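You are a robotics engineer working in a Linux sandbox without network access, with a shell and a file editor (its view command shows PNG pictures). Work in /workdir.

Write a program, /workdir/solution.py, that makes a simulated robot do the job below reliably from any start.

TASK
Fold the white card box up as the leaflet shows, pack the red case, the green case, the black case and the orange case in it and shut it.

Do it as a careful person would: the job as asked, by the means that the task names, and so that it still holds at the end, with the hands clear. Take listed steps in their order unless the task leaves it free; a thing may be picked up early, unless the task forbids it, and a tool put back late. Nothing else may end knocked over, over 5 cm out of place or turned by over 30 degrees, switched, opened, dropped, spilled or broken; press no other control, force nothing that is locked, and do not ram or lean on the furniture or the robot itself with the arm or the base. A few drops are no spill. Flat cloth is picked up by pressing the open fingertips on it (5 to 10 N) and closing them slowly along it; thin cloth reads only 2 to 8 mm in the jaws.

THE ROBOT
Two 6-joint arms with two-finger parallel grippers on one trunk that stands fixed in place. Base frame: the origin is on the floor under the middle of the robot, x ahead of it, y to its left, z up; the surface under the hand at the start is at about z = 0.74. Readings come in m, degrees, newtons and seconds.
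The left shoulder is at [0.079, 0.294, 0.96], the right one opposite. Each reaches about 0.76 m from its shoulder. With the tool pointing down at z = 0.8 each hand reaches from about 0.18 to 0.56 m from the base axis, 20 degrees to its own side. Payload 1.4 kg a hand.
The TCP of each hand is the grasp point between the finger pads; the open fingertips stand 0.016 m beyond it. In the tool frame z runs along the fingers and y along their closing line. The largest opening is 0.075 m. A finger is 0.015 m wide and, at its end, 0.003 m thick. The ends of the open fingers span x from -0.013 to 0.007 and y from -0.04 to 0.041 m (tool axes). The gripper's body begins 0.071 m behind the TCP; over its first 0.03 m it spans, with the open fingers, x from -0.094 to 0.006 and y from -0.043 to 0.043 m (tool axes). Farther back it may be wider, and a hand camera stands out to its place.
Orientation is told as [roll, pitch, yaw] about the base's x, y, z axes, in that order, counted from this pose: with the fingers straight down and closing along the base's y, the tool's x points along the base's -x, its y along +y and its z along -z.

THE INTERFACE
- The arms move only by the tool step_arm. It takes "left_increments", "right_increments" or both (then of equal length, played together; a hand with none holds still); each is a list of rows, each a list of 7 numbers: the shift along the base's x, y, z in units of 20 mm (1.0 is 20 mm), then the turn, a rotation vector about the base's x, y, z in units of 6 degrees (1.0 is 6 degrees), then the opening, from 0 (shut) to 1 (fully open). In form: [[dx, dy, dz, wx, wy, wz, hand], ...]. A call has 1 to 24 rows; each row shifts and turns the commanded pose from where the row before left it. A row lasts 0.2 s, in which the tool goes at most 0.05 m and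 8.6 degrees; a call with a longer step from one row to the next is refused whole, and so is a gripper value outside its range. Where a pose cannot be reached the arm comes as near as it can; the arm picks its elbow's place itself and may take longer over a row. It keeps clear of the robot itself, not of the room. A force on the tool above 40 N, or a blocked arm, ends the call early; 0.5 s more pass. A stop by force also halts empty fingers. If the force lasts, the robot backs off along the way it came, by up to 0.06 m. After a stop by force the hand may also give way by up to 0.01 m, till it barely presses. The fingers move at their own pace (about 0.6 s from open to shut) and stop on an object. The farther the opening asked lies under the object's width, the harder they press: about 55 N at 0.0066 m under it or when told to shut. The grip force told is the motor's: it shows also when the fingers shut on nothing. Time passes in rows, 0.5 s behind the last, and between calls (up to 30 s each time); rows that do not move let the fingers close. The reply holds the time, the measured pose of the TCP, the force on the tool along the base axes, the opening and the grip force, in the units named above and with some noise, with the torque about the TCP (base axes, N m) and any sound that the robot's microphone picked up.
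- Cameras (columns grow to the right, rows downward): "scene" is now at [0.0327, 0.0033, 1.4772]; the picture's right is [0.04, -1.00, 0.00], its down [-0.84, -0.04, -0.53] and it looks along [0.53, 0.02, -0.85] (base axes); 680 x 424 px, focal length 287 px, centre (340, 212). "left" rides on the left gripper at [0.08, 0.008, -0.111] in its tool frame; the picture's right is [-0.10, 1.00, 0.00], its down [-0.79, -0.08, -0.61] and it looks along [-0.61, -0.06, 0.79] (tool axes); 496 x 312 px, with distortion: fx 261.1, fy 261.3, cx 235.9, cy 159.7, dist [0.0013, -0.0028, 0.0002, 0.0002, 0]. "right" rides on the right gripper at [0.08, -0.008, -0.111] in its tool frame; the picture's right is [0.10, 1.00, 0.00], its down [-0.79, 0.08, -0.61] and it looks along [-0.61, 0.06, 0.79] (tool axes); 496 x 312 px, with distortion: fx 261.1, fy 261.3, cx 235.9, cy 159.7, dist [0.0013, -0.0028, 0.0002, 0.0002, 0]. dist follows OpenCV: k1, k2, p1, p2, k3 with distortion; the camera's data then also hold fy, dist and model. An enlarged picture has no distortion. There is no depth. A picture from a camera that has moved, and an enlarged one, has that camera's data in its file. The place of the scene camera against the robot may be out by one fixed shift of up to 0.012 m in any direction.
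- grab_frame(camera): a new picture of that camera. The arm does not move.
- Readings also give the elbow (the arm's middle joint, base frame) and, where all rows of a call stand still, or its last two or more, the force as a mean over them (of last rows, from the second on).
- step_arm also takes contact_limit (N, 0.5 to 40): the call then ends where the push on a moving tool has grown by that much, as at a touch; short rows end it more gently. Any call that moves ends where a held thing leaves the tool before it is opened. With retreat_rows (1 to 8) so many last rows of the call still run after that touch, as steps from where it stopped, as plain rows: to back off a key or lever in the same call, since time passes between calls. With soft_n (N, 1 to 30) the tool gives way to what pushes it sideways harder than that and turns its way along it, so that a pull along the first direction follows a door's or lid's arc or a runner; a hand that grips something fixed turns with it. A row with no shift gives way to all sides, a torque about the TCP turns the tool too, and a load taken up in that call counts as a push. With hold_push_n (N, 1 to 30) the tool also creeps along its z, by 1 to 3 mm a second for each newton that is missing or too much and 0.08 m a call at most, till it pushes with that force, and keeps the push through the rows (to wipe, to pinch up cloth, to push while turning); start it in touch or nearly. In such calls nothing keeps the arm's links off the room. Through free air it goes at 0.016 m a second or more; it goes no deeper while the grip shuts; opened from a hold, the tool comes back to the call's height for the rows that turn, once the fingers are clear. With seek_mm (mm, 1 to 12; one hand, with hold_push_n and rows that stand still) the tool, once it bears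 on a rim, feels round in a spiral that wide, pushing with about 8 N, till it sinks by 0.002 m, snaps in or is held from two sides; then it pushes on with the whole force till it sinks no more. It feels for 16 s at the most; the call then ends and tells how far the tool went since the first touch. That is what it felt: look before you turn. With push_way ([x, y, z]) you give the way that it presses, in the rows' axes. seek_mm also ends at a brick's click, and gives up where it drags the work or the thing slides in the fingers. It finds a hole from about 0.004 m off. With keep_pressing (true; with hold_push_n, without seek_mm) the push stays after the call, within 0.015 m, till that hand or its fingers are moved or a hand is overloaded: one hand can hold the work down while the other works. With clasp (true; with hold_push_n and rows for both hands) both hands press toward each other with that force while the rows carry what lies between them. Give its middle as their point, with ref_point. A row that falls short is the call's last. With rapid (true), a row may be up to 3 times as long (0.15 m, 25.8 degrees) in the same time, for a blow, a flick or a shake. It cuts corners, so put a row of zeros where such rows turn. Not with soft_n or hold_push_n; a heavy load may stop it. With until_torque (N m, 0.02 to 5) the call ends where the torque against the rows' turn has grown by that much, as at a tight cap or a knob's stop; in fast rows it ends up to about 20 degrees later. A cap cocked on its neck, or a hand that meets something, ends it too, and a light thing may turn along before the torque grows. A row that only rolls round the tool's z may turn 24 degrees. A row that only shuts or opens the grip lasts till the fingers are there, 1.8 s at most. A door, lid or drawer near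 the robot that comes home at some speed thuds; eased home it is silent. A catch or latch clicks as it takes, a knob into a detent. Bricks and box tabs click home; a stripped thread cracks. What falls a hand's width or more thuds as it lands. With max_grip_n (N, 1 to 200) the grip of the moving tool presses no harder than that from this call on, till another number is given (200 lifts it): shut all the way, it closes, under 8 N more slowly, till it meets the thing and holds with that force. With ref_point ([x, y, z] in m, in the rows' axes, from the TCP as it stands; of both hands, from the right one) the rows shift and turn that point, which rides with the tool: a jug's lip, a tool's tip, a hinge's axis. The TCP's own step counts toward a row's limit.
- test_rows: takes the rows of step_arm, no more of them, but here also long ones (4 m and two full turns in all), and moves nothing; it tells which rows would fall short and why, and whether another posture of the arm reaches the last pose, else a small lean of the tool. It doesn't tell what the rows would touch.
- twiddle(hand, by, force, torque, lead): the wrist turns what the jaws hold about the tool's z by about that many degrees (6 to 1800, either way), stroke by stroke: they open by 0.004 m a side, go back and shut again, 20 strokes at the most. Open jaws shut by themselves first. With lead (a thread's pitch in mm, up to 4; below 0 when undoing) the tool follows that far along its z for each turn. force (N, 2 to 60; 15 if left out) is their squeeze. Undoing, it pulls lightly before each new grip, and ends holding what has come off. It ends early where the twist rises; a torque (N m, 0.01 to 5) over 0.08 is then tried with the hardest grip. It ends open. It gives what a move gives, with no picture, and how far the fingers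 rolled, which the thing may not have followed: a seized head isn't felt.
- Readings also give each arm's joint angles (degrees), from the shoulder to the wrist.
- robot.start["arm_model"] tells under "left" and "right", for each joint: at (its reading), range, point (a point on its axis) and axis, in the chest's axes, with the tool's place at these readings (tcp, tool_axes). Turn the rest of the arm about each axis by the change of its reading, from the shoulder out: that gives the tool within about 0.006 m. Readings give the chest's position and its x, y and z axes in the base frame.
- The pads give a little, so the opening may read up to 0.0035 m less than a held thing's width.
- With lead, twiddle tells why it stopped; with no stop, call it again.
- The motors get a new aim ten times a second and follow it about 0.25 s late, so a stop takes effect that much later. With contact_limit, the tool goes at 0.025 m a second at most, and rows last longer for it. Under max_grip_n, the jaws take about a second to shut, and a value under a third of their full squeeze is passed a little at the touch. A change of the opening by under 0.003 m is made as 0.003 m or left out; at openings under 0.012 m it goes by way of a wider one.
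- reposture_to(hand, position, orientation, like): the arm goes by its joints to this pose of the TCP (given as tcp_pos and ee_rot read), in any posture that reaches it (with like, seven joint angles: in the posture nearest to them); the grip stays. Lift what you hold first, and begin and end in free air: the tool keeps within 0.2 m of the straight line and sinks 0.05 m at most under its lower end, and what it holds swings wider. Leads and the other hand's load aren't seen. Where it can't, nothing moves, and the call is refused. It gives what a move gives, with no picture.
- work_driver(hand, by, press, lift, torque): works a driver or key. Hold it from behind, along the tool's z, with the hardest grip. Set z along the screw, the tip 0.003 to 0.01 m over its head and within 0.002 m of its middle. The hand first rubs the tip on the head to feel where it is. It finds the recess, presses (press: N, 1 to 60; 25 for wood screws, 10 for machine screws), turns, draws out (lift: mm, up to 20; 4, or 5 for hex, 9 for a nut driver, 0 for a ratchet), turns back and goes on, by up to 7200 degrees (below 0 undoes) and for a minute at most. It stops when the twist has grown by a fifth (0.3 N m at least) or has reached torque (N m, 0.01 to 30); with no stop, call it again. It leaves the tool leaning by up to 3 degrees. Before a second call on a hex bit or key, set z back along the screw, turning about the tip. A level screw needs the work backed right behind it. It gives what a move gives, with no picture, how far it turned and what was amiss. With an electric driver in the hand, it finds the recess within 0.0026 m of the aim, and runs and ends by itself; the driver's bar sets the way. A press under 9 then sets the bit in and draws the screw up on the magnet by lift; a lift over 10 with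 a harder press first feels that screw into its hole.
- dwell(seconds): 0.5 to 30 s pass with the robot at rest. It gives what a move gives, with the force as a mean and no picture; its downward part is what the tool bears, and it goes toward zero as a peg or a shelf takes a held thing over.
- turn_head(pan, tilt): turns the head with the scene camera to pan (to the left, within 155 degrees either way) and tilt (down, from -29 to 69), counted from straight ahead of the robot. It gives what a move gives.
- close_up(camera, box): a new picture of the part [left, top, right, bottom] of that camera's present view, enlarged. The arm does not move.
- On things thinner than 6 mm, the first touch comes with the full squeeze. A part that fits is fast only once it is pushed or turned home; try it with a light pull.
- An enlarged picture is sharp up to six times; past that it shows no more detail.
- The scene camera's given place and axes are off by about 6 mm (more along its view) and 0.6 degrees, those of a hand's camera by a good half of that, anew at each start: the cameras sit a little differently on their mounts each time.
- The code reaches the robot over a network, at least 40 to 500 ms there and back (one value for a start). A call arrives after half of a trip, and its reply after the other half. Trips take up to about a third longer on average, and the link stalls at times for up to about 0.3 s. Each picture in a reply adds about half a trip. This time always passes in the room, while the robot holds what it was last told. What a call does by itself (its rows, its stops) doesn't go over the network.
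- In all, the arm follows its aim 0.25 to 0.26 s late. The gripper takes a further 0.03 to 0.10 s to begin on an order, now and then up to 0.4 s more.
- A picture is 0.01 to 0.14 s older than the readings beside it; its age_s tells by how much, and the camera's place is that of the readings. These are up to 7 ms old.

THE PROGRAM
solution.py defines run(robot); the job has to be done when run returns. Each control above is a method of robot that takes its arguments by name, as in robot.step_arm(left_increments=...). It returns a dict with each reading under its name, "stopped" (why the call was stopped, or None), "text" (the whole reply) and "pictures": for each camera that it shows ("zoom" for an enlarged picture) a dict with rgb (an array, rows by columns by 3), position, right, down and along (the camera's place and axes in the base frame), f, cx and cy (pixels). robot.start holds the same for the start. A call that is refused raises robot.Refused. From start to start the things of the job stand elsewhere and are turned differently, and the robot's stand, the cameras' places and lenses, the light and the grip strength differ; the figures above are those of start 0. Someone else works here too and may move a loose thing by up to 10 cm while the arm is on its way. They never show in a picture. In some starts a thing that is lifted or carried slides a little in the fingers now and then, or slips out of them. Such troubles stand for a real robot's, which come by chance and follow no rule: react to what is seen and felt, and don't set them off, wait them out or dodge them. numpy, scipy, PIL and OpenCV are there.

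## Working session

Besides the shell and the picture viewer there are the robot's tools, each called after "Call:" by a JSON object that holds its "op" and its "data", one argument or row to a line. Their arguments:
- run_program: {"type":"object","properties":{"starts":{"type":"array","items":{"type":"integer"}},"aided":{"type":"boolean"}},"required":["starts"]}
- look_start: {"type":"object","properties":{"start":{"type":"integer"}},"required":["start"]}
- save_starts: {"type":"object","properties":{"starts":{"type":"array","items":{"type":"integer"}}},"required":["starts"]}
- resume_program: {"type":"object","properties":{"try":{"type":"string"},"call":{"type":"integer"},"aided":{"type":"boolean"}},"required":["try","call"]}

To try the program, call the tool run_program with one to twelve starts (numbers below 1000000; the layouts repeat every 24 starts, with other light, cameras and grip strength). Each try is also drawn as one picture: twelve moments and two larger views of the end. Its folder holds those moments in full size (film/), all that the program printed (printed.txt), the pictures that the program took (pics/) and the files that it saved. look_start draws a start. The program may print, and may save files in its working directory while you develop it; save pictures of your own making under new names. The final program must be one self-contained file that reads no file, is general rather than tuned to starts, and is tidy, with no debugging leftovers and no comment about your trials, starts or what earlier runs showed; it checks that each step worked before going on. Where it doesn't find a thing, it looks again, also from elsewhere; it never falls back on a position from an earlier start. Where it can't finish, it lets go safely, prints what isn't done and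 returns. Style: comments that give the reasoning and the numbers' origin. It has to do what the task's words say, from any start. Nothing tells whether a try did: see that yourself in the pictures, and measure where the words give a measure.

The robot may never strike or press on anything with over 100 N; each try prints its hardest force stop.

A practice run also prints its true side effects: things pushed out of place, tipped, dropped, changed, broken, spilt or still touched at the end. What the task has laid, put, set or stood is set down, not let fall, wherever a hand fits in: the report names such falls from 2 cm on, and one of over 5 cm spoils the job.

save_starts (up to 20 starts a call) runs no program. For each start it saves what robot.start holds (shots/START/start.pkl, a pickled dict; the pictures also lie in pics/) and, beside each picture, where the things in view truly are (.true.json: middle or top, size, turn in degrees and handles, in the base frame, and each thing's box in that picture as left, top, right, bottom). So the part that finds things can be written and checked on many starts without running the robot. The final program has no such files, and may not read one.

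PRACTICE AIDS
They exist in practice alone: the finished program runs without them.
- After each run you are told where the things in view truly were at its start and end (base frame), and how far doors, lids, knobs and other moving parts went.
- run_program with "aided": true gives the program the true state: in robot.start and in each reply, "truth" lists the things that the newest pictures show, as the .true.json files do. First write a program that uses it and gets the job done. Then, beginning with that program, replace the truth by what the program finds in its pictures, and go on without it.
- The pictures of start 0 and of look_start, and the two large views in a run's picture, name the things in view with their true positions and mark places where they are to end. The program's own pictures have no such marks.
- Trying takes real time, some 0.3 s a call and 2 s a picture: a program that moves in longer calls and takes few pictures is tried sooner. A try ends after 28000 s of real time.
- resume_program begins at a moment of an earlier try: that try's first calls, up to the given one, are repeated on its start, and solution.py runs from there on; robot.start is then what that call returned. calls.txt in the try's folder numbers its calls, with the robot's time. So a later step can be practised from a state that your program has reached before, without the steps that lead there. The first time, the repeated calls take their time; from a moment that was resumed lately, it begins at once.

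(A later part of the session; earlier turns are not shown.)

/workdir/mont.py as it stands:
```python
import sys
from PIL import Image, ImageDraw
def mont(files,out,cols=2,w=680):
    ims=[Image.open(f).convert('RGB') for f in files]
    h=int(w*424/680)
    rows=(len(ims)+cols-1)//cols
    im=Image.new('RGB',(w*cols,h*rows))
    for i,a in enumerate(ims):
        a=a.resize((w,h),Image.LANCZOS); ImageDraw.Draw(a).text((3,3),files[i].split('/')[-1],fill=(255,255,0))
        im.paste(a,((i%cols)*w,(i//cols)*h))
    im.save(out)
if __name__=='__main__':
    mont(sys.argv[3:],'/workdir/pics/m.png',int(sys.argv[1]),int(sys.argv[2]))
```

View /workdir/runs/150_start1033/film.png

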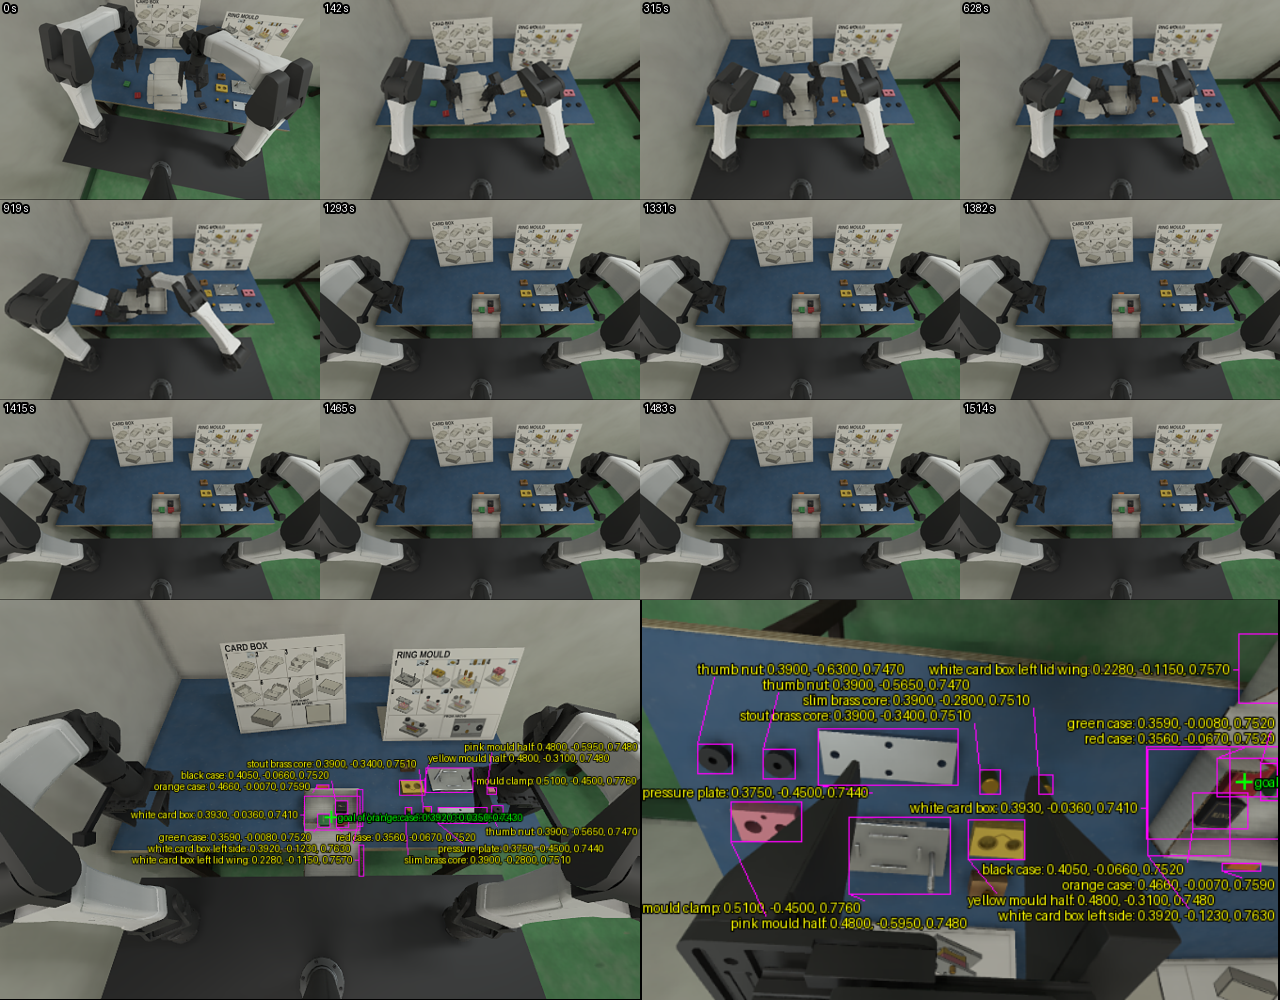

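```bash
cd /workdir && ls runs/150_start1033/pics | grep png | tail -90 | tr '\n' ' '; echo; grep -n "left the tool" runs/150_start1033/calls.txt | cut -c1-300; ls src; wc -l src/*; cat final.sh; cat mk.sh
```

```text
771_right.png 773_right.png 774_zoom.png 781_scene.png 782_zoom.png 783_zoom.png 784_zoom.png 789_right.png 791_right.png 793_right.png 803_scene.png 804_zoom.png 805_zoom.png 810_right.png 812_right.png 814_right.png 825_scene.png 826_zoom.png 827_zoom.png 828_zoom.png 829_zoom.png 830_zoom.png 831_scene.png 832_zoom.png 835_left.png 838_zoom.png 841_right.png 844_zoom.png 845_zoom.png 846_scene.png 847_zoom.png 848_scene.png 851_left.png 856_right.png 859_scene.png 860_zoom.png 861_zoom.png 862_scene.png 865_left.png 870_right.png 873_scene.png 874_zoom.png 875_scene.png 878_left.png 883_right.png 886_scene.png 887_zoom.png 888_zoom.png 889_scene.png 892_left.png 897_right.png 900_scene.png 901_zoom.png 902_scene.png 905_left.png 910_right.png 913_scene.png 914_zoom.png 915_scene.png 918_left.png 923_right.png 926_scene.png 927_zoom.png 928_scene.png 931_left.png 936_right.png 939_scene.png 940_zoom.png 941_scene.png 944_left.png 949_right.png 952_scene.png 953_zoom.png 954_scene.png 957_left.png 962_right.png 965_scene.png 966_zoom.png 967_scene.png 970_left.png 975_right.png 978_scene.png 979_zoom.png 980_scene.png 983_left.png 988_right.png 991_scene.png 992_zoom.png 993_scene.png 996_left.png 
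a_kin.py
b_move.py
c_see.py
d_model.py
e_sight.py
f_eyes.py
g_plan.py
h_fold.py
i_ears.py
k_wall.py
l_lid.py
m_carry.py
n_job.py
x0.py
x1.py
x2.py
x3.py
z_dev.py
   138 src/a_kin.py
   287 src/b_move.py
   191 src/c_see.py
    81 src/d_model.py
   289 src/e_sight.py
   121 src/f_eyes.py
   280 src/g_plan.py
   180 src/h_fold.py
    72 src/i_ears.py
   198 src/k_wall.py
   176 src/l_lid.py
   289 src/m_carry.py
   292 src/n_job.py
     3 src/x0.py
     8 src/x1.py
     6 src/x2.py
    13 src/x3.py
   101 src/z_dev.py
  2725 total
#!/bin/bash
# the finished program: no dev lines
cd /workdir/src; cat [a-w]_*.py | grep -v '#dev' > ../solution.py; cd ..; python3 -m py_compile solution.py
grep -nE '\b(log|keep|report|trace|peek|snap|open|stop_info)\(' solution.py
python3 dev/lint.py solution.py; wc -l solution.py
#!/bin/bash
cd /workdir/src; cat [a-w]_*.py z_dev.py $1.py > ../solution.py; python3 -m py_compile ../solution.py
```

```bash
cd /workdir && cat src/m_carry.py
```

```text
# ---------------------------------------------------------------- moving the box and the cases

# Places for the cases in the box frame: clear of the flap, which comes down behind the front wall.
SLOTS = list(product((0.029, -0.02), (0.03, -0.03)))
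GRIP = np.array([0, 0, 0.007])      # the fingers' end on a case: a little below its middle


def riding(frame, grip, lift=0.0, gap=None):
    """The waypoint of a grip that is given in a frame."""
    return Way(frame(grip.p) + [0, 0, lift], frame.R @ grip.R, grip.gap if gap is None else gap, grip.push)


def footprint(angles):
    """Points on the edges of the box's panels and within them, in the box frame."""
    return np.vstack([folded(name, np.vstack([rim, (rim + rim.mean(0)) / 2]), angles) for name, rim in EDGES.items()])


def distances(places, points):
    """How far each place is from the nearest of the points, seen from above."""
    places = np.atleast_2d(places)[:, :2]
    return KDTree(points[:, :2]).query(places)[0] if len(points) else np.ones(len(places))


def gap_between(*cases):
    """The gap between two cases, seen from above; less than 0 where they overlap."""
    gaps = []
    for one, another in (cases, cases[::-1]):
        own, beside = one.local(one.corners)[:, :2], one.local(another.corners)[:, :2]
        gaps += [*(beside.min(0) - own.max(0)), *(own.min(0) - beside.max(0))]
    return max(gaps)


class Carrier(Closer):
    """Slides the box to where the hands can work on it, and carries the cases."""

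    def clearance(self, place):
        """How far the box would be from other things, from the robot's plate, and from tipping off the table."""
        points = place(extent(self.angles))
        return min(self.around.clearance(points).min(), points[:, 0].min() - 0.15, place.x - self.around.front - 0.03)

    def box_grips(self):
        """Grips (cost, wall, waypoint in the box frame): 22 mm deep on a standing side, or else
        with the open fingertips pressed on the floor, where they hold better than the table does."""
        standing = [name for name in SIDES if self.angles[name] > 55]
        for name, upright, yaw, pitch in product(standing, (False, True), (0, 180), (0, 15, -15, -30)):
            s, lean = side_of(name), 0 if upright else 90 - self.angles[name]
            point = (0, s * (0.0865 + 0.02 * np.sin(rad(lean))), 0.021)
            gap = min(0.045 + 0.06 * np.cos(rad(self.angles[name] + lean)), GAP)    # room for a top that leans out
            R = rot_x(rad(-s * lean)) @ from_angles(0, pitch, yaw)
            yield 1e-4 * abs(pitch) + 0.002 * upright, name, Way(point, R, gap)
        for yaw, pitch in product(range(0, 360, 45), (0, -20)) if not standing else ():
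            yield 1e-4 * abs(pitch), "floor", tool_at([0, 0, CARD], from_angles(0, pitch, yaw), 0.07, push=(0, 0, -12))

    def plan_carry(self, target):
        """Hand, grip and places on the way to target; only a part of the way, if no grip lasts for all of it."""
        least, grips, options = min(0.01, self.clearance(self.box) - 0.003), [], []
        for (cost, wall, grip), hand in product(self.box_grips(), HANDS):
            ways = [riding(self.box, grip.moved(-back * grip.R[:, 2])) for back in (0, 0.03)]
            grips.append((min(self.room(hand, ways, self.obstacles([wall])), 0.012), cost, hand, grip))
        for lead in (1, 2, 0.5):    # shift and turn together, shift first, or turn first
            path = [self.box.toward(target, t ** (1 / lead), t ** lead) for t in np.linspace(0, 1, 13)]
            for margin, cost, hand, grip in grips if min(map(self.clearance, path)) > least else ():
                part = []
                for place in path:
                    room = min(margin, self.room(hand, [riding(place, grip)], self.around.points))
                    if room <= 0:
                        break
                    margin, part = room, part + [place]
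                # Less than half of the way isn't worth a grip.
                options.append((len(part) - 5.5 + margin - cost - 0.001 * (lead != 1), hand, grip, part))
        return best_of(options)

    def carry(self, hand, grip, path):
        self.fly({hand: riding(self.box, grip.moved(-0.03 * grip.R[:, 2]))})
        self.settle([hand])
        self.check_box()
        self.move({hand: riding(self.box, grip).moved(0, 0, 0)}, step=0.008)
        if grip.push.any():
            self.move({hand: [riding(place, grip) for place in path]}, step=0.006, spin=2.0)
            self.let_go(hand)
        else:
            self.move({hand: Way(gap=0.0)}, rest=4, max_grip_n=20)
            if self.arm[hand].gap < CARD / 3:
                raise Trouble("the fingers missed the side wall")
            ways = [riding(place, grip, 0.004, 0.0) for place in path] + [riding(path[-1], grip, 0, 0.0)]
            self.move({hand: ways}, step=0.01, spin=3.0, carrying=True)
            self.move({hand: Way(gap=grip.gap)}, rest=2)
        self.note_box(path[-1])

    def note_box(self, place):
        """The box has a new place, and the packed cases have gone along with it."""
        for name in filter(self.packed, SHARES):
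            case = self.cases[name]
            x, y, _ = place(self.box.local(case.origin))
            self.cases[name] = Case(x, y, case.yaw + place.yaw - self.box.yaw, CARD, case.standing)
        self.box = place

    def in_box(self, case):
        return (abs(self.box.local(case.origin)[:2]) < PANELS["floor"].outline[:, :2].max(0)).all()

    def packed(self, name):
        """Is the case in the box, clear of where the flap (u = -49 mm) and the wings (v = 81 mm) come down?"""
        if name not in self.cases:
            return False
        u, v, _ = self.box.local(self.cases[name].corners).T
        return u.min() > -0.047 and u.max() < 0.061 and abs(v).max() < 0.076

    def off_slot(self, name):
        return distances(self.box.local(self.cases[name].origin), np.array(SLOTS))[0]

    def unpacked(self):
        """The cases still to be packed, with any that may lean on a better placed one; that is put right three times at most."""
        done = []
        for name in sorted(filter(self.packed, SHARES), key=self.off_slot):
            if self.tries[name] > 3 or all(gap_between(self.cases[name], self.cases[better]) > 0.002 for better in done):
                done.append(name)
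        return [name for name in SHARES if name not in done]

    def case_points(self, leave):
        return np.vstack([NOTHING] + [case.rim() for name, case in self.cases.items() if name != leave])

    def plan_case(self, name, places, yaws):
        """Hand, grip and last waypoint that bring a case to one of the places (cost, point), turned to one of the yaws."""
        points, grips, options = np.vstack([self.obstacles(), self.case_points(name)]), {}, []
        # The fingers turn a case square to themselves, so they may stand askew by 20 degrees.
        # A pitched hand reaches farther, but its camera has a flat view and places the case less surely.
        for hand, quarter, skew, pitch in product(HANDS, range(0, 360, 90), (0, 20, -20), (0, -15, -30, -42, 15)):
            grip = Way(GRIP, from_angles(0, pitch, quarter + skew), 0.07 if skew else 0.06)
            way = riding(self.cases[name], grip)
            # The hand's camera may find the case some millimetres farther off.
            farther = way.moved(0.01, -0.005 * SIDE[hand], 0.02)
            margin = min(self.room(hand, [way, way.moved(0, 0, 0.02)], points), self.room(hand, [farther]), 0.01)
            if margin > 0:
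                grips.setdefault((hand, pitch), []).append((margin - 2e-4 * (abs(pitch) + abs(skew)), grip, way))
        for (hand, pitch), (cost, point), yaw in product(grips, places, yaws):
            end = Way(point + GRIP, from_angles(0, pitch, yaw), 0.05)
            margin = min(self.room(hand, [end, end.moved(0, 0, 0.04)], points), 0.008)
            for score, grip, way in grips[hand, pitch] if margin > 0 else ():
                spin = np.linalg.norm(turn_vector(end.R @ way.R.T))
                options.append((1 + score + margin - cost - 0.001 * spin, hand, grip, way, end))
        admits = lru_cache(None)(self.admits)
        for _, hand, grip, way, end in ranked(options)[:300]:
            if admits(hand, way) and admits(hand, end):
                return hand, grip, end
        raise Trouble("there is no room for the hands")

    def admits(self, hand, way):
        """Would the robot let the hand come down to this waypoint, even if it lay 4 mm nearer to its trunk?"""
        above = self.drawn_in(hand, way.moved(0, 0, 0.06))
        return bool(self.flight({hand: above}, {hand: dense([above, way.moved(-0.004, 0, 0)], 0.02)}, 2))

    def watch(self, hand, name, case, within, share):
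        """A fresh sight of a case that a hand is closing in on."""
        seen = see_again(self.look(hand), name, case, share) or fit_case(self.look_at(case.corners, 8), name, case)
        log('   seen', name, seen and ((seen.origin - case.origin)[:2] * 1000).round(1))  #dev
        if seen is None or abs(wrap(seen.yaw - case.yaw)) > 0.25 or np.linalg.norm(seen.origin - case.origin) > within:
            raise Trouble(f"the {name} case has been moved")
        return seen

    def pick(self, name, hand, grip):
        """Close in on a case by sight and grip it."""
        share = -1 if self.in_box(self.cases[name]) else 0.3   # from close by, a wall may hide all of it
        case = self.cases.pop(name)
        self.fly({hand: self.drawn_in(hand, riding(case, grip, 0.06))})
        case = self.watch(hand, name, case, 0.015, max(share, 0.1))
        self.move({hand: riding(case, grip, 0.02)})
        self.settle([hand])
        case = self.watch(hand, name, case, 0.008, share)
        self.move({hand: riding(case, grip)}, step=0.008)
        self.watch(hand, name, case, 0.008, share)
        self.move({hand: Way(gap=0.0)}, rest=4, max_grip_n=20)
        if not (CASE_HEIGHT if case.standing else CASE) - 0.006 < self.arm[hand].gap < CASE + 0.004:
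            raise Trouble(f"the fingers missed the {name} case")
        return case

    def move_case(self, name, hand, grip, end):
        """Carry a case no higher than it takes to clear what lies on the way."""
        arm, case = self.arm[hand], self.pick(name, hand, grip)
        height = arm.pose()[0][2] - case.origin[2]      # of the fingers' end above the case's underside
        yaw = np.arctan2(end.R[1, 1], end.R[0, 1]) + np.pi / 2 * (arm.gap > 0.03)
        start, points = arm.goal, np.vstack([self.obstacles(), self.case_points(name)])
        ways = dense([Way(w.p, w.R, 0.0) for w in [start] + self.swing(hand, start, end)], 0.015)
        for way in ways:
            near = points[np.linalg.norm(points[:, :2] - way.p[:2], axis=1) < 0.055]
            least = 0.08 if self.around.clearance(way.p)[0] < 0.03 else 0.005    # thin posts don't show their height
            way.p[2] = near[:, 2].max(initial=TABLE + least) + 0.012 + height
        self.move({hand: [self.drawn_in(hand, way) for way in ways]}, step=0.018, carrying=True)
        log('   came', (arm.miss() * 1000).round(), deg(arm.q - arm.q_aim), 'droop', deg(arm.droop))  #dev
        self.settle([hand])

        # The case may sit off the fingers' middle, or have slid there: the hand makes up for that.
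        along = np.cross(end.R[:, 1], [0, 0, 1])
        top = arm.pose()[0] + [0, 0, CASE_HEIGHT - height]
        off = 0 if case.standing else off_middle(self.look(hand), name, top, along)
        log('   in hand', round(off * 1000, 1), 'height', round(height * 1000, 1), 'pitch', round(deg(np.arcsin(end.R[2, 0]))), 'miss', (arm.miss() * 1000).round())  #dev
        self.lower(hand, end.p - GRIP, height, -off * along, points)
        self.move({hand: Way(gap=end.gap)}, rest=2)
        self.move({hand: self.drawn_in(hand, arm.goal.moved(0, 0, 0.04))})
        self.cases[name] = Case(*end.p[:2], yaw, end.p[2] - GRIP[2] - TABLE, case.standing)

    def lower(self, hand, place, height, shift, points):
        """Bring a held case down on a place till it bears, with the fingers' end that high above it and shifted.

        A case that rests too high has met one of the points, and goes down again farther from that.
        """
        arm, down, above = self.arm[hand], place + [0, 0, height], self.arm[hand].goal
        for _ in range(4):
            down = down + shift
            ways = [self.drawn_in(hand, above), self.drawn_in(hand, above.moved(shift)), Way(down), Way(push=(0, 0, -2))]
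            self.move({hand: ways}, step=0.006, carrying=True)
            log('   down miss', (arm.miss() * 1000).round(), deg(arm.q - arm.q_aim), arm.way, arm.force)  #dev
            high = arm.miss()[2]
            if high < CASE_HEIGHT / 2:
                return
            away = place + [0, 0, high] - points
            shift = 0.009 * unit(away[np.linalg.norm(away * [1, 1, 2], axis=1).argmin()] * [1, 1, 0])
            above = arm.goal.moved(0, 0, high + 0.006)

    def free_slots(self, name):
        """The slots (cost, point) that the other cases leave for this one; near and roomy ones cost least."""
        free = []
        for point in (self.box(u, v, CARD) for u, v in SLOTS):
            laid = Case(*point[:2], self.box.yaw)
            gap = min([gap_between(laid, case) for case in self.cases.values() if case is not self.cases[name]] + [0.008])
            if gap > 0:
                free.append((0.01 * np.linalg.norm(point - self.cases[name].origin) - 0.5 * gap, point))
        return free

    def pack(self, name):
        """Lay a case in a free slot; if no one grip serves for that, bring it within easier reach first.

        If no slot is free, another case takes up two of them, and that one is packed anew.
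        """
        if not self.free_slots(name):
            name = max((inside for inside in SHARES if inside != name and self.in_box(self.cases[inside])), key=self.off_slot)
        self.tries[name] += 1
        try:
            plan = self.plan_case(name, self.free_slots(name), deg(self.box.yaw) + np.array([0, 180]))
        except Trouble:
            self.set_aside(name, NOTHING, NOTHING)
        else:
            self.move_case(name, *plan)

    def set_aside(self, name, busy, later):
        """Put a case down within easy reach, clear of the busy points and if possible of those needed later."""
        x, y = np.arange(self.around.front + 0.04, 0.66, 0.015), np.arange(-0.45, 0.45, 0.015)
        grid, others = np.array(list(product(x, y, [TABLE]))), self.case_points(name)
        busy = np.vstack([busy, self.box(footprint(self.angles))])
        clear = np.min([self.around.clearance(grid), distances(grid, busy) - 0.015, distances(grid, others)], axis=0)
        # An upright hand works best 0.26 to 0.46 m from its shoulder.
        reach = np.hypot(grid[:, 0] - 0.06, abs(grid[:, 1]) - 0.3)
        cost = (0.05 * np.linalg.norm(grid - self.cases[name].origin, axis=1) + 0.4 * np.maximum(abs(reach - 0.36) - 0.1, 0)
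                - 0.6 * np.minimum(clear, 0.06) - 0.5 * np.minimum(distances(grid, later), 0.065))
        for end in (self.cases[name].origin, self.box.origin):   # the ways there and back should not lead over other things
            over = np.mean([self.around.clearance(points) < 0.03 for points in np.linspace(grid, end, 20)], axis=0)
            cost += over * np.linalg.norm(grid - end, axis=1)
        order = [i for i in np.argsort(cost) if clear[i] > 0.04]
        for first in range(0, min(len(order), 240), 24):
            try:
                plan = self.plan_case(name, [(cost[i], grid[i]) for i in order[first:first + 24:3]], range(0, 360, 45))
            except Trouble:
                continue
            log('  aside', name, plan[0], plan[2].p)  #dev
            return self.move_case(name, *plan)
        self.draw_near(name)

    def draw_near(self, name):
        """A case that can't be gripped where it lies is raked nearer, with the shut fingers laid over its far edge."""
        case, options = self.cases.pop(name), []
        points = np.vstack([self.obstacles(), self.case_points(name)])
        taken = np.vstack([points, self.box(footprint(self.angles))])
        # The flatter the hand, the farther it reaches. Where even that is too short, friction on the top is all there is.
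        pitches, rolls, overs = (25, 45, 52, 58), (0, 60, -60, 90, -90, 105, -105), (0.016, 0.011, 0.006, -0.01)
        for hand, pitch, roll, veer, over in product(HANDS, pitches, rolls, (0, 35, -35, 70, -70), overs):
            facing = rot_z(np.arctan2(case.y - 0.3 * SIDE[hand], case.x - 0.06))
            R, pull = facing @ from_angles(0, -pitch, 0) @ rot_z(rad(roll)), facing @ rot_z(rad(veer)) @ [-1, 0, 0]
            edge = case.corners[:4].mean(0) - pull * CASE / 2 / abs(pull @ case.R).max()
            way = tool_at(edge - over * pull - [0, 0, max(over, 0) / 2], R, push=(0, 0, -3))
            ways = [way.moved(0, 0, 0.03), way, Way(way.p + 0.07 * pull, R, 0.0, way.push + 1.5 * pull)]
            track = case.origin + np.outer([0.035, 0.07], pull)
            free = min(distances(track, taken).min() - 0.03, self.on_table(track[1]) - 0.02)
            margin = min(self.room(hand, ways, points, 0.012), free, 0.003)
            options.append((margin * np.cos(rad(veer)) ** 2 * (1 + 60 * over - (pitch + abs(roll) / 3) / 400), hand, ways))
        hand, ways = self.reach(options)
        log('  draw', hand, ways[1].p, ways[1].R[:, 2], ways[1].R[:, 0], (ways[1].p - case.origin) * 1000, self.arm[hand].miss() * 1000); self.move({hand: ways[1]}, step=0.005); log(self.arm[hand].miss() * 1000); snap(self, hand)  #dev
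        self.move({hand: ways[1:]}, step=0.004)
        self.move({hand: [Way(), self.drawn_in(hand, ways[2].toward(ways[0], 0.25).moved(0, 0, 0.015))]}, step=0.006)
```

```bash
cd /workdir && cat src/n_job.py
```

```text
# ---------------------------------------------------------------- the job

# The leaflet's steps, each with the angle at which its panel must rest before the next one works.
FOLDS = {"left side": 62, "right side": 62,
         "left front ear": 66, "right front ear": 66, "left back ear": 85, "right back ear": 85,
         "wall top": 25, "front wall": 80, "right wing": 87, "left wing": 87, "flap": 33}
WALL = ("front wall", "wall top", "inner wall")
# Yaw, pitch, roll and height of the left hand for views of the blank: every wrist joint gets turned.
LOOKS = [(-30, -10, 0, .10), (0, -5, 22, .12), (20, -22, -10, .11), (-45, -25, -15, .13),
         (-85, -10, 0, .11), (-70, -5, 25, .13), (-40, 12, 0, .12)]


class Job(Carrier):
    """Look, do the first step that is still undone, and look again."""

    def __init__(self, robot):
        super().__init__(robot)
        self.calibrated = False
        self.loose = set()      # panels that have been worked on and may stand at any angle
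        self.last = None        # the step whose outcome has yet to be seen

    def views(self):
        """The head's view of the table; then, while something is missing, the hands' views from above it."""
        yield self.overview
        yield self.look("scene")
        for hand in HANDS:
            self.fly({hand: Way((0.33, 0.2 * SIDE[hand], 0.95), from_angles(0, 10, 0), GAP)})
            view = self.look(hand)
            self.park()
            yield view

    def look_at_blank(self, hand):
        """Views of the flat blank from several poses of a hand, and of its fingertips."""
        s, middle, shots, tips = SIDE[hand], self.box(0.03, 0, 0), [], []
        for yaw, pitch, roll, height in LOOKS:
            R = from_angles(s * roll, pitch, s * yaw)
            sight = R @ self.mount[hand][1] @ unit([0, -0.2, 1])
            way = Way(middle + sight * (height + 0.12) / sight[2] - R @ self.mount[hand][0], R, GAP)
            # A pose out of reach is drawn toward the shoulder, and one too near the trunk is moved ahead.
            directions = unit([0.06 - way.p[0], 0.3 * s - way.p[1], 0]), unit([1, 0, 0])
            shifts = [k * 0.02 * direction for k in range(7) for direction in directions]
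            way = next((w for w in map(way.moved, shifts) if self.room(hand, [w], self.obstacles()) > 0.012), None)
            paths = way and self.flight({hand: way}, tries=2)
            if paths:
                self.travel(paths)
                view = fit_camera(self.look(hand), self.box)
                if view:
                    shots.append((hand, self.arm[hand].q, view))
                    found = self.see_fingertips(hand, view, self.box) if len(tips) < 3 else None
                    tips += [] if found is None else [found]
        self.park()
        return shots, tips

    def level_head(self):
        """The blank's size and shape in the picture tell the head camera's true height and tilt."""
        self.scene_error = np.zeros(6)
        box = search_box(self.look("scene"), self.angles)
        view = self.look_at(box(extent(self.angles)), 12)
        fitted = fit_camera(view, Sight(view).fit(box, [self.angles], [])[0])
        if fitted:
            self.scene_error = np.r_[0, 0, fitted.place[2] - view.place[2], turn_vector(fitted.axes @ view.axes.T)]

    def calibrate(self):
        """The blank's known outline serves as a target for all three cameras, and so for both arms."""
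        self.robot.turn_head(pan=0, tilt=60)
        self.walls = table_ends(self.look("scene"))
        self.park()
        self.level_head()
        self.look("scene")
        self.see_box()
        self.around = Surroundings(self.overview, self.box, self.angles, [])
        outline = self.box(extent(self.angles))
        scene = self.look_at(outline, 10)
        (left, left_tips), (right, right_tips) = map(self.look_at_blank, HANDS)
        before, after = fit_camera(scene, self.box), fit_camera(self.look_at(outline, 10), self.box)
        if not (before and after) or abs(after.pixel(outline) - before.pixel(outline)).max() > 2:
            raise Trouble("the blank has been moved")
        if min(len(left), len(right)) < 3:
            raise Trouble("the hands get too few views of the blank")
        self.box = self.solve_calibration(left + right, {"left": left_tips, "right": right_tips}, scene, before, self.box)
        self.walls, self.calibrated = table_ends(self.look("scene")), True

    def guesses(self):
        """The angles as they were, and what the last step may have made of them."""
        changes = []
        if self.last in ("wall top", "front wall", "tabs"):
            stages = (6, 0, 0), (25, 10, 3), (45, 5, 0), (25, 45, 5), (40, 55, 25), (54, 75, 45), (62, 55, 38), (75, 70, 25)
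            sides = dict.fromkeys(SIDES, min(76, *(self.angles[name] for name in SIDES)))   # unlocked, they lean out
            changes = [dict(zip(WALL, stage), **sides) for stage in stages] + [LOCKED]
        elif self.last == "lid":
            stages = (0, 0), (25, 0), (46, 0), (46, 30), (50, 45), (70, 55), (85, 70), (88, 82), (88, 93)
            changes = [{"back wall": wall, "lid": lid, "flap": 85 if wall + lid > 150 else min(self.angles["flap"], 60)}
                       for wall, lid in stages]
        elif self.last in PANELS:
            changes = [{self.last: angle} for angle in range(0, 111, 12)]
        return [self.angles] + [{**self.angles, **change} for change in changes]

    def see_box(self):
        """Fit the box's place and angles to a close view; if it isn't there, search one view after another."""
        guesses, box, views = self.guesses(), self.box, self.views()
        for _ in range(5):
            if box is not None:
                sight = Sight(self.look_at(box(np.vstack([extent(guess) for guess in guesses])), 12))
                box, angles = sight.fit(box, guesses, sorted(self.loose))
                showing, beyond = sight.misfit(box, angles)
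                keep(self, sight.view, box, angles, showing, beyond)  #dev
                if showing < 1.0 and beyond < 4 and sight.view.inside(sight.view.pixel(box(extent(angles))), 0).all():
                    self.note_box(box)
                    self.angles, self.last = angles, None
                    return
            view = next(views, None)
            if view is None:
                break
            box = search_box(view, self.angles if box is None else angles)
        raise Trouble("the box is not to be seen")

    def case_at(self, name, point):
        """A close look at a patch of the case's colour."""
        on_card = distances(point, self.box(footprint(self.angles)))[0] < 0.02 and abs(self.box.local(point)[1]) < 0.08
        flat, standing = (Case(*point[:2], 0, CARD * on_card, way) for way in (False, True))
        view = self.look_at(flat.corners, 12)
        return fit_case(view, name, flat) or fit_case(view, name, standing)

    def see_case(self, name):
        """Confirm a case at its last place, or else search one view after another for its colour."""
        known = self.cases.pop(name, None)
        for view in self.views():
            seen, points = known, search_case(view, name, self.around.front)
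            if known and distances(known.origin, points)[0] > 0.005:
                seen = see_again(self.look_at(known.corners, 12), name, known, 0.65)
            for point in points:
                seen = seen or self.case_at(name, point)
            if seen:
                self.cases[name] = seen
                return
        raise Trouble(f"the {name} case is not to be seen")

    def survey(self):
        """With the hands out of the way, see the box, the cases and all else on the table anew."""
        self.park()
        self.look("scene")
        self.see_box()
        if self.angles["front wall"] > FOLDS["front wall"]:
            self.angles.update(LOCKED)
            self.loose -= LOCKED.keys()
        if self.tries["lid"] == 0:
            for name in SHARES:
                self.see_case(name)
        self.around = Surroundings(self.overview, self.box, self.angles, self.cases.values())

    def undone(self):
        """The steps that are left, in order. After two tries a panel may rest 8 degrees short."""
        if self.angles["back wall"] + self.angles["lid"] >= 175:    # only a lid whose flap is tucked in stays level
            return []
        # The wall top's two creases are so close that only their sum is seen well.
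        angles = {**self.angles, "wall top": self.angles["wall top"] + self.angles["inner wall"]}
        folds = [name for name, angle in FOLDS.items()
                 if angles[name] < angle - 8 * (self.tries[name] >= 2 and name not in WALL)]
        if self.angles["front wall"] > 40:      # from here on, the rising wall takes the front ears along
            folds = [name for name in folds if "front ear" not in name]
        if "front wall" not in folds and not self.clicked and self.tries["tabs"] < 3:
            folds.insert(0, "tabs")
        return folds * (self.tries["lid"] == 0) + self.unpacked() + ["lid"]

    def methods(self, step):
        """How a step is planned, and how it is done."""
        if step == "wall top":
            return lambda _: self.plan_fold("front wall"), self.kink
        if step in ("front wall", "tabs"):
            return lambda _: self.plan_roll("front wall"), self.seat_tabs if step == "tabs" else self.roll
        if step == "lid":
            return lambda _: self.plan_lid(), self.close_lid
        return (self.plan_ear, self.fold_ear) if "ear" in step else (self.plan_fold, self.fold)

    def stations(self):
        """Where the box is best worked on: lengthwise for sides and ears, then crosswise with its lid to the left."""
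        lengthwise = Frame(0.41, 0, 0) if abs(self.box.yaw) < np.pi / 2 else Frame(0.43, 0, np.pi)
        return lengthwise, Frame(np.clip(self.around.front + 0.15, 0.36, 0.42), 0.02, np.pi / 2)

    def places(self, step):
        """Places for the box, the best first. Its present one wins if it is nearly as good."""
        lengthwise, crosswise = self.stations()
        if step in ("wall top", "front wall", "tabs", "lid"):
            best = crosswise
        elif self.tries["wall top"] == 0 and max(self.angles[name] for name in SIDES) > 55:
            best = lengthwise
        else:
            best = self.box
        shifts = list(product(np.arange(-0.06, 0.13, 0.02), np.arange(-0.09, 0.1, 0.03), rad([0, 12, -12, 25, -25])))
        grid = [Frame(f.x + dx, f.y + dy, f.yaw + spin) for f in (lengthwise, crosswise) for dx, dy, spin in shifts]
        places = [(best.distance(place), place) for place in grid if place.distance(self.box) > 0.015]
        for _, place in sorted(places + [(best.distance(self.box) - 0.035, self.box)], key=lambda option: option[0]):
            if place is self.box or self.clearance(place) > 0.02:
                yield place

    def plan_step(self, step):
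        """The step, its plan, and how to bring the box to the place for it (None if it is there)."""
        here = self.box
        steps = [name for name in self.undone() if name in SIDES] if step in SIDES else [step]
        for place in list(self.places(step)):
            for step in steps:
                self.box, self.wary = place, 0.003 * (place is not here)
                try:
                    plan = self.methods(step)[0](step)
                    self.box, self.wary = here, 0.0
                    return step, plan, None if place is here else self.plan_carry(place)
                except Trouble:
                    continue
                finally:
                    self.box, self.wary = here, 0.0
        raise Trouble(f"there is no place where the hands get at the {step}")

    def advance(self, step):
        """One action toward a step: clear a case away, slide the box, or do the step itself."""
        if step in SHARES:
            return self.pack(step)
        if step == "lid" and self.angles["back wall"] + self.angles["lid"] > 158:     # the flap is in, but not home
            self.tries[step] += 1
            self.last = step
            return self.press_lid()
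        if self.tries[step] == 0:
            self.used.clear()
        step, plan, carry = self.plan_step(step)
        low = [w.p + s * w.R[:, 1] * w.gap / 2 for w in plan.work for s in (-1, 0, 1)]
        low = np.array([p for p in low if p[2] < TABLE + 0.022]).reshape(-1, 3)
        swept = np.vstack([place(footprint(self.angles)) for place in (carry[2] if carry else [self.box])])
        for name, case in self.cases.items():
            # A case's corners lie 27 mm from its middle.
            to_fingers, to_box = distances(case.origin, low)[0], distances(case.origin, swept)[0]
            in_the_way = to_fingers < 0.048 or to_box < (0.04 if carry else 0.018)
            if in_the_way and not (self.packed(name) and self.angles["front wall"] == 90):
                later = np.vstack([place(footprint({}) * 1.2) for place in self.stations()[bool(self.tries["wall top"]):]])
                return self.set_aside(name, np.vstack([low, swept]), later)
        if carry:
            log('  carry', carry[0], carry[2][-1], len(carry[2]))  #dev
            return self.carry(*carry)
        self.tries[step] += 1
        self.used[plan.tool.key] += 1
        self.last = step
        self.loose |= set(WALL if step in WALL + ("tabs",) else ("back wall", "lid") if step == "lid" else [step])
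        self.methods(step)[1](plan)

    def recover(self):
        """Stop pushing, set down what is held, open the fingers unless they are empty, and draw back."""
        for hand, arm in self.arm.items():
            if arm.goal.p[2] > TABLE + 0.17:
                continue
            moves = [(Way(*arm.pose(), 0 if arm.laden else arm.goal.gap), {})]
            if arm.laden:
                moves.append((Way([*arm.pose()[0][:2], TABLE + 0.008]), {"contact_limit": 6}))
            for way, options in moves + [(Way(gap=GAP * (arm.gap > CARD / 3)), {"rest": 2})]:
                with suppress(Trouble):
                    self.move({hand: way}, step=0.006, **options)
            with suppress(Trouble):
                self.move({hand: arm.goal.moved(-0.02 * arm.goal.R[:, 2] + [0, 0, 0.01])}, step=0.006)

    def work(self):
        """Step by step, till all is done. The 16 steps and the moves between them come to about 25 actions."""
        troubles = 0
        for _ in range(90):
            try:
                if not self.calibrated:
                    self.calibrate()
                self.survey()
                steps = self.undone()
                report(self, steps)  #dev
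                if not steps:
                    return
                if self.tries[steps[0]] >= 8:
                    break
                self.advance(steps[0])
            except Trouble as trouble:
                troubles += 1
                if troubles > 15:
                    raise
                print("Trying again:", trouble)
                self.recover()
        raise Trouble("more tries bring no progress")


def run(robot):
    job = Job(robot)
    try:
        job.work()
        print("The box is folded, packed and shut.")
    except (Trouble, robot.Refused) as trouble:
        print(f"Giving up: {trouble}. Not done: {', '.join(job.undone())}.")
        job.recover()
        with suppress(Trouble):
            job.park()
```

```bash
cd /workdir && sed -n '715,800p' runs/150_start1033/calls.txt | cut -c1-220
```

```text
715 1188.3 s reposture_to
716 1188.6 s grab_frame
717 1189.0 s close_up
718 1189.9 s close_up
719 1190.4 s close_up
720 1191.0 s test_rows
721 1191.3 s test_rows
722 1191.6 s test_rows
723 1195.2 s step_arm
724 1198.8 s step_arm
725 1199.0 s grab_frame
726 1200.6 s step_arm
727 1200.9 s grab_frame
728 1201.3 s close_up
729 1202.5 s step_arm
730 1204.0 s step_arm
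731 1205.8 s step_arm
732 1206.1 s test_rows
733 1209.8 s step_arm
734 1213.3 s step_arm
735 1213.6 s grab_frame
736 1214.1 s close_up
737 1215.0 s close_up
738 1215.5 s close_up
739 1216.1 s test_rows
740 1216.5 s test_rows
741 1216.8 s test_rows
742 1222.0 s step_arm
743 1222.3 s grab_frame
744 1223.8 s step_arm
745 1224.1 s grab_frame
746 1225.8 s step_arm
747 1226.0 s grab_frame
748 1230.9 s step_arm
749 1234.7 s step_arm
750 1238.9 s step_arm
751 1240.4 s step_arm
752 1242.8 s step_arm
753 1243.1 s test_rows
754 1248.7 s step_arm
755 1249.7 s reposture_to
756 1250.6 s reposture_to
757 1250.9 s grab_frame
758 1251.3 s close_up
759 1252.3 s close_up
760 1253.0 s test_rows
761 1253.3 s test_rows
762 1253.6 s test_rows
763 1258.4 s step_arm
764 1258.7 s grab_frame
765 1260.3 s step_arm
766 1260.5 s grab_frame
767 1262.2 s step_arm
768 1262.5 s grab_frame
769 1272.6 s step_arm
770 1277.6 s step_arm
771 1278.8 s step_arm
772 1279.8 s step_arm
773 1280.8 s step_arm
774 1283.9 s step_arm
775 1285.6 s step_arm
776 1287.0 s step_arm
777 1287.4 s test_rows
778 1292.9 s step_arm
779 1293.2 s grab_frame
780 1293.6 s close_up
781 1294.7 s close_up
782 1295.5 s close_up
783 1296.0 s close_up
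784 1296.5 s close_up
785 1297.1 s grab_frame
786 1297.5 s close_up
787 1298.1 s test_rows
788 1301.3 s step_arm
789 1301.6 s grab_frame
790 1302.0 s test_rows
791 1305.2 s step_arm
792 1305.5 s close_up
793 1306.0 s test_rows
794 1309.2 s step_arm
795 1309.5 s grab_frame
796 1309.9 s test_rows
797 1313.1 s step_arm
798 1313.5 s close_up
799 1314.0 s close_up
800 1314.6 s grab_frame
```

```bash
cd /workdir && P=runs/150_start1033/pics; ls $P | grep png | awk -F_ '$1>725 && $1<835' | tr '\n' ' '; python3 mont.py 4 480 $(ls $P/*.png | awk -F/ '{split($4,a,"_"); if (a[1]>=745 && a[1]<=841) print}' | tail -28); cp pics/m.png pics/m1033.png
```

```text
726_right.png 732_right.png 739_scene.png 740_zoom.png 741_zoom.png 747_right.png 749_right.png 751_right.png 762_scene.png 763_zoom.png 764_zoom.png 765_zoom.png 771_right.png 773_right.png 774_zoom.png 781_scene.png 782_zoom.png 783_zoom.png 784_zoom.png 789_right.png 791_right.png 793_right.png 803_scene.png 804_zoom.png 805_zoom.png 810_right.png 812_right.png 814_right.png 825_scene.png 826_zoom.png 827_zoom.png 828_zoom.png 829_zoom.png 830_zoom.png 831_scene.png 832_zoom.png 
```

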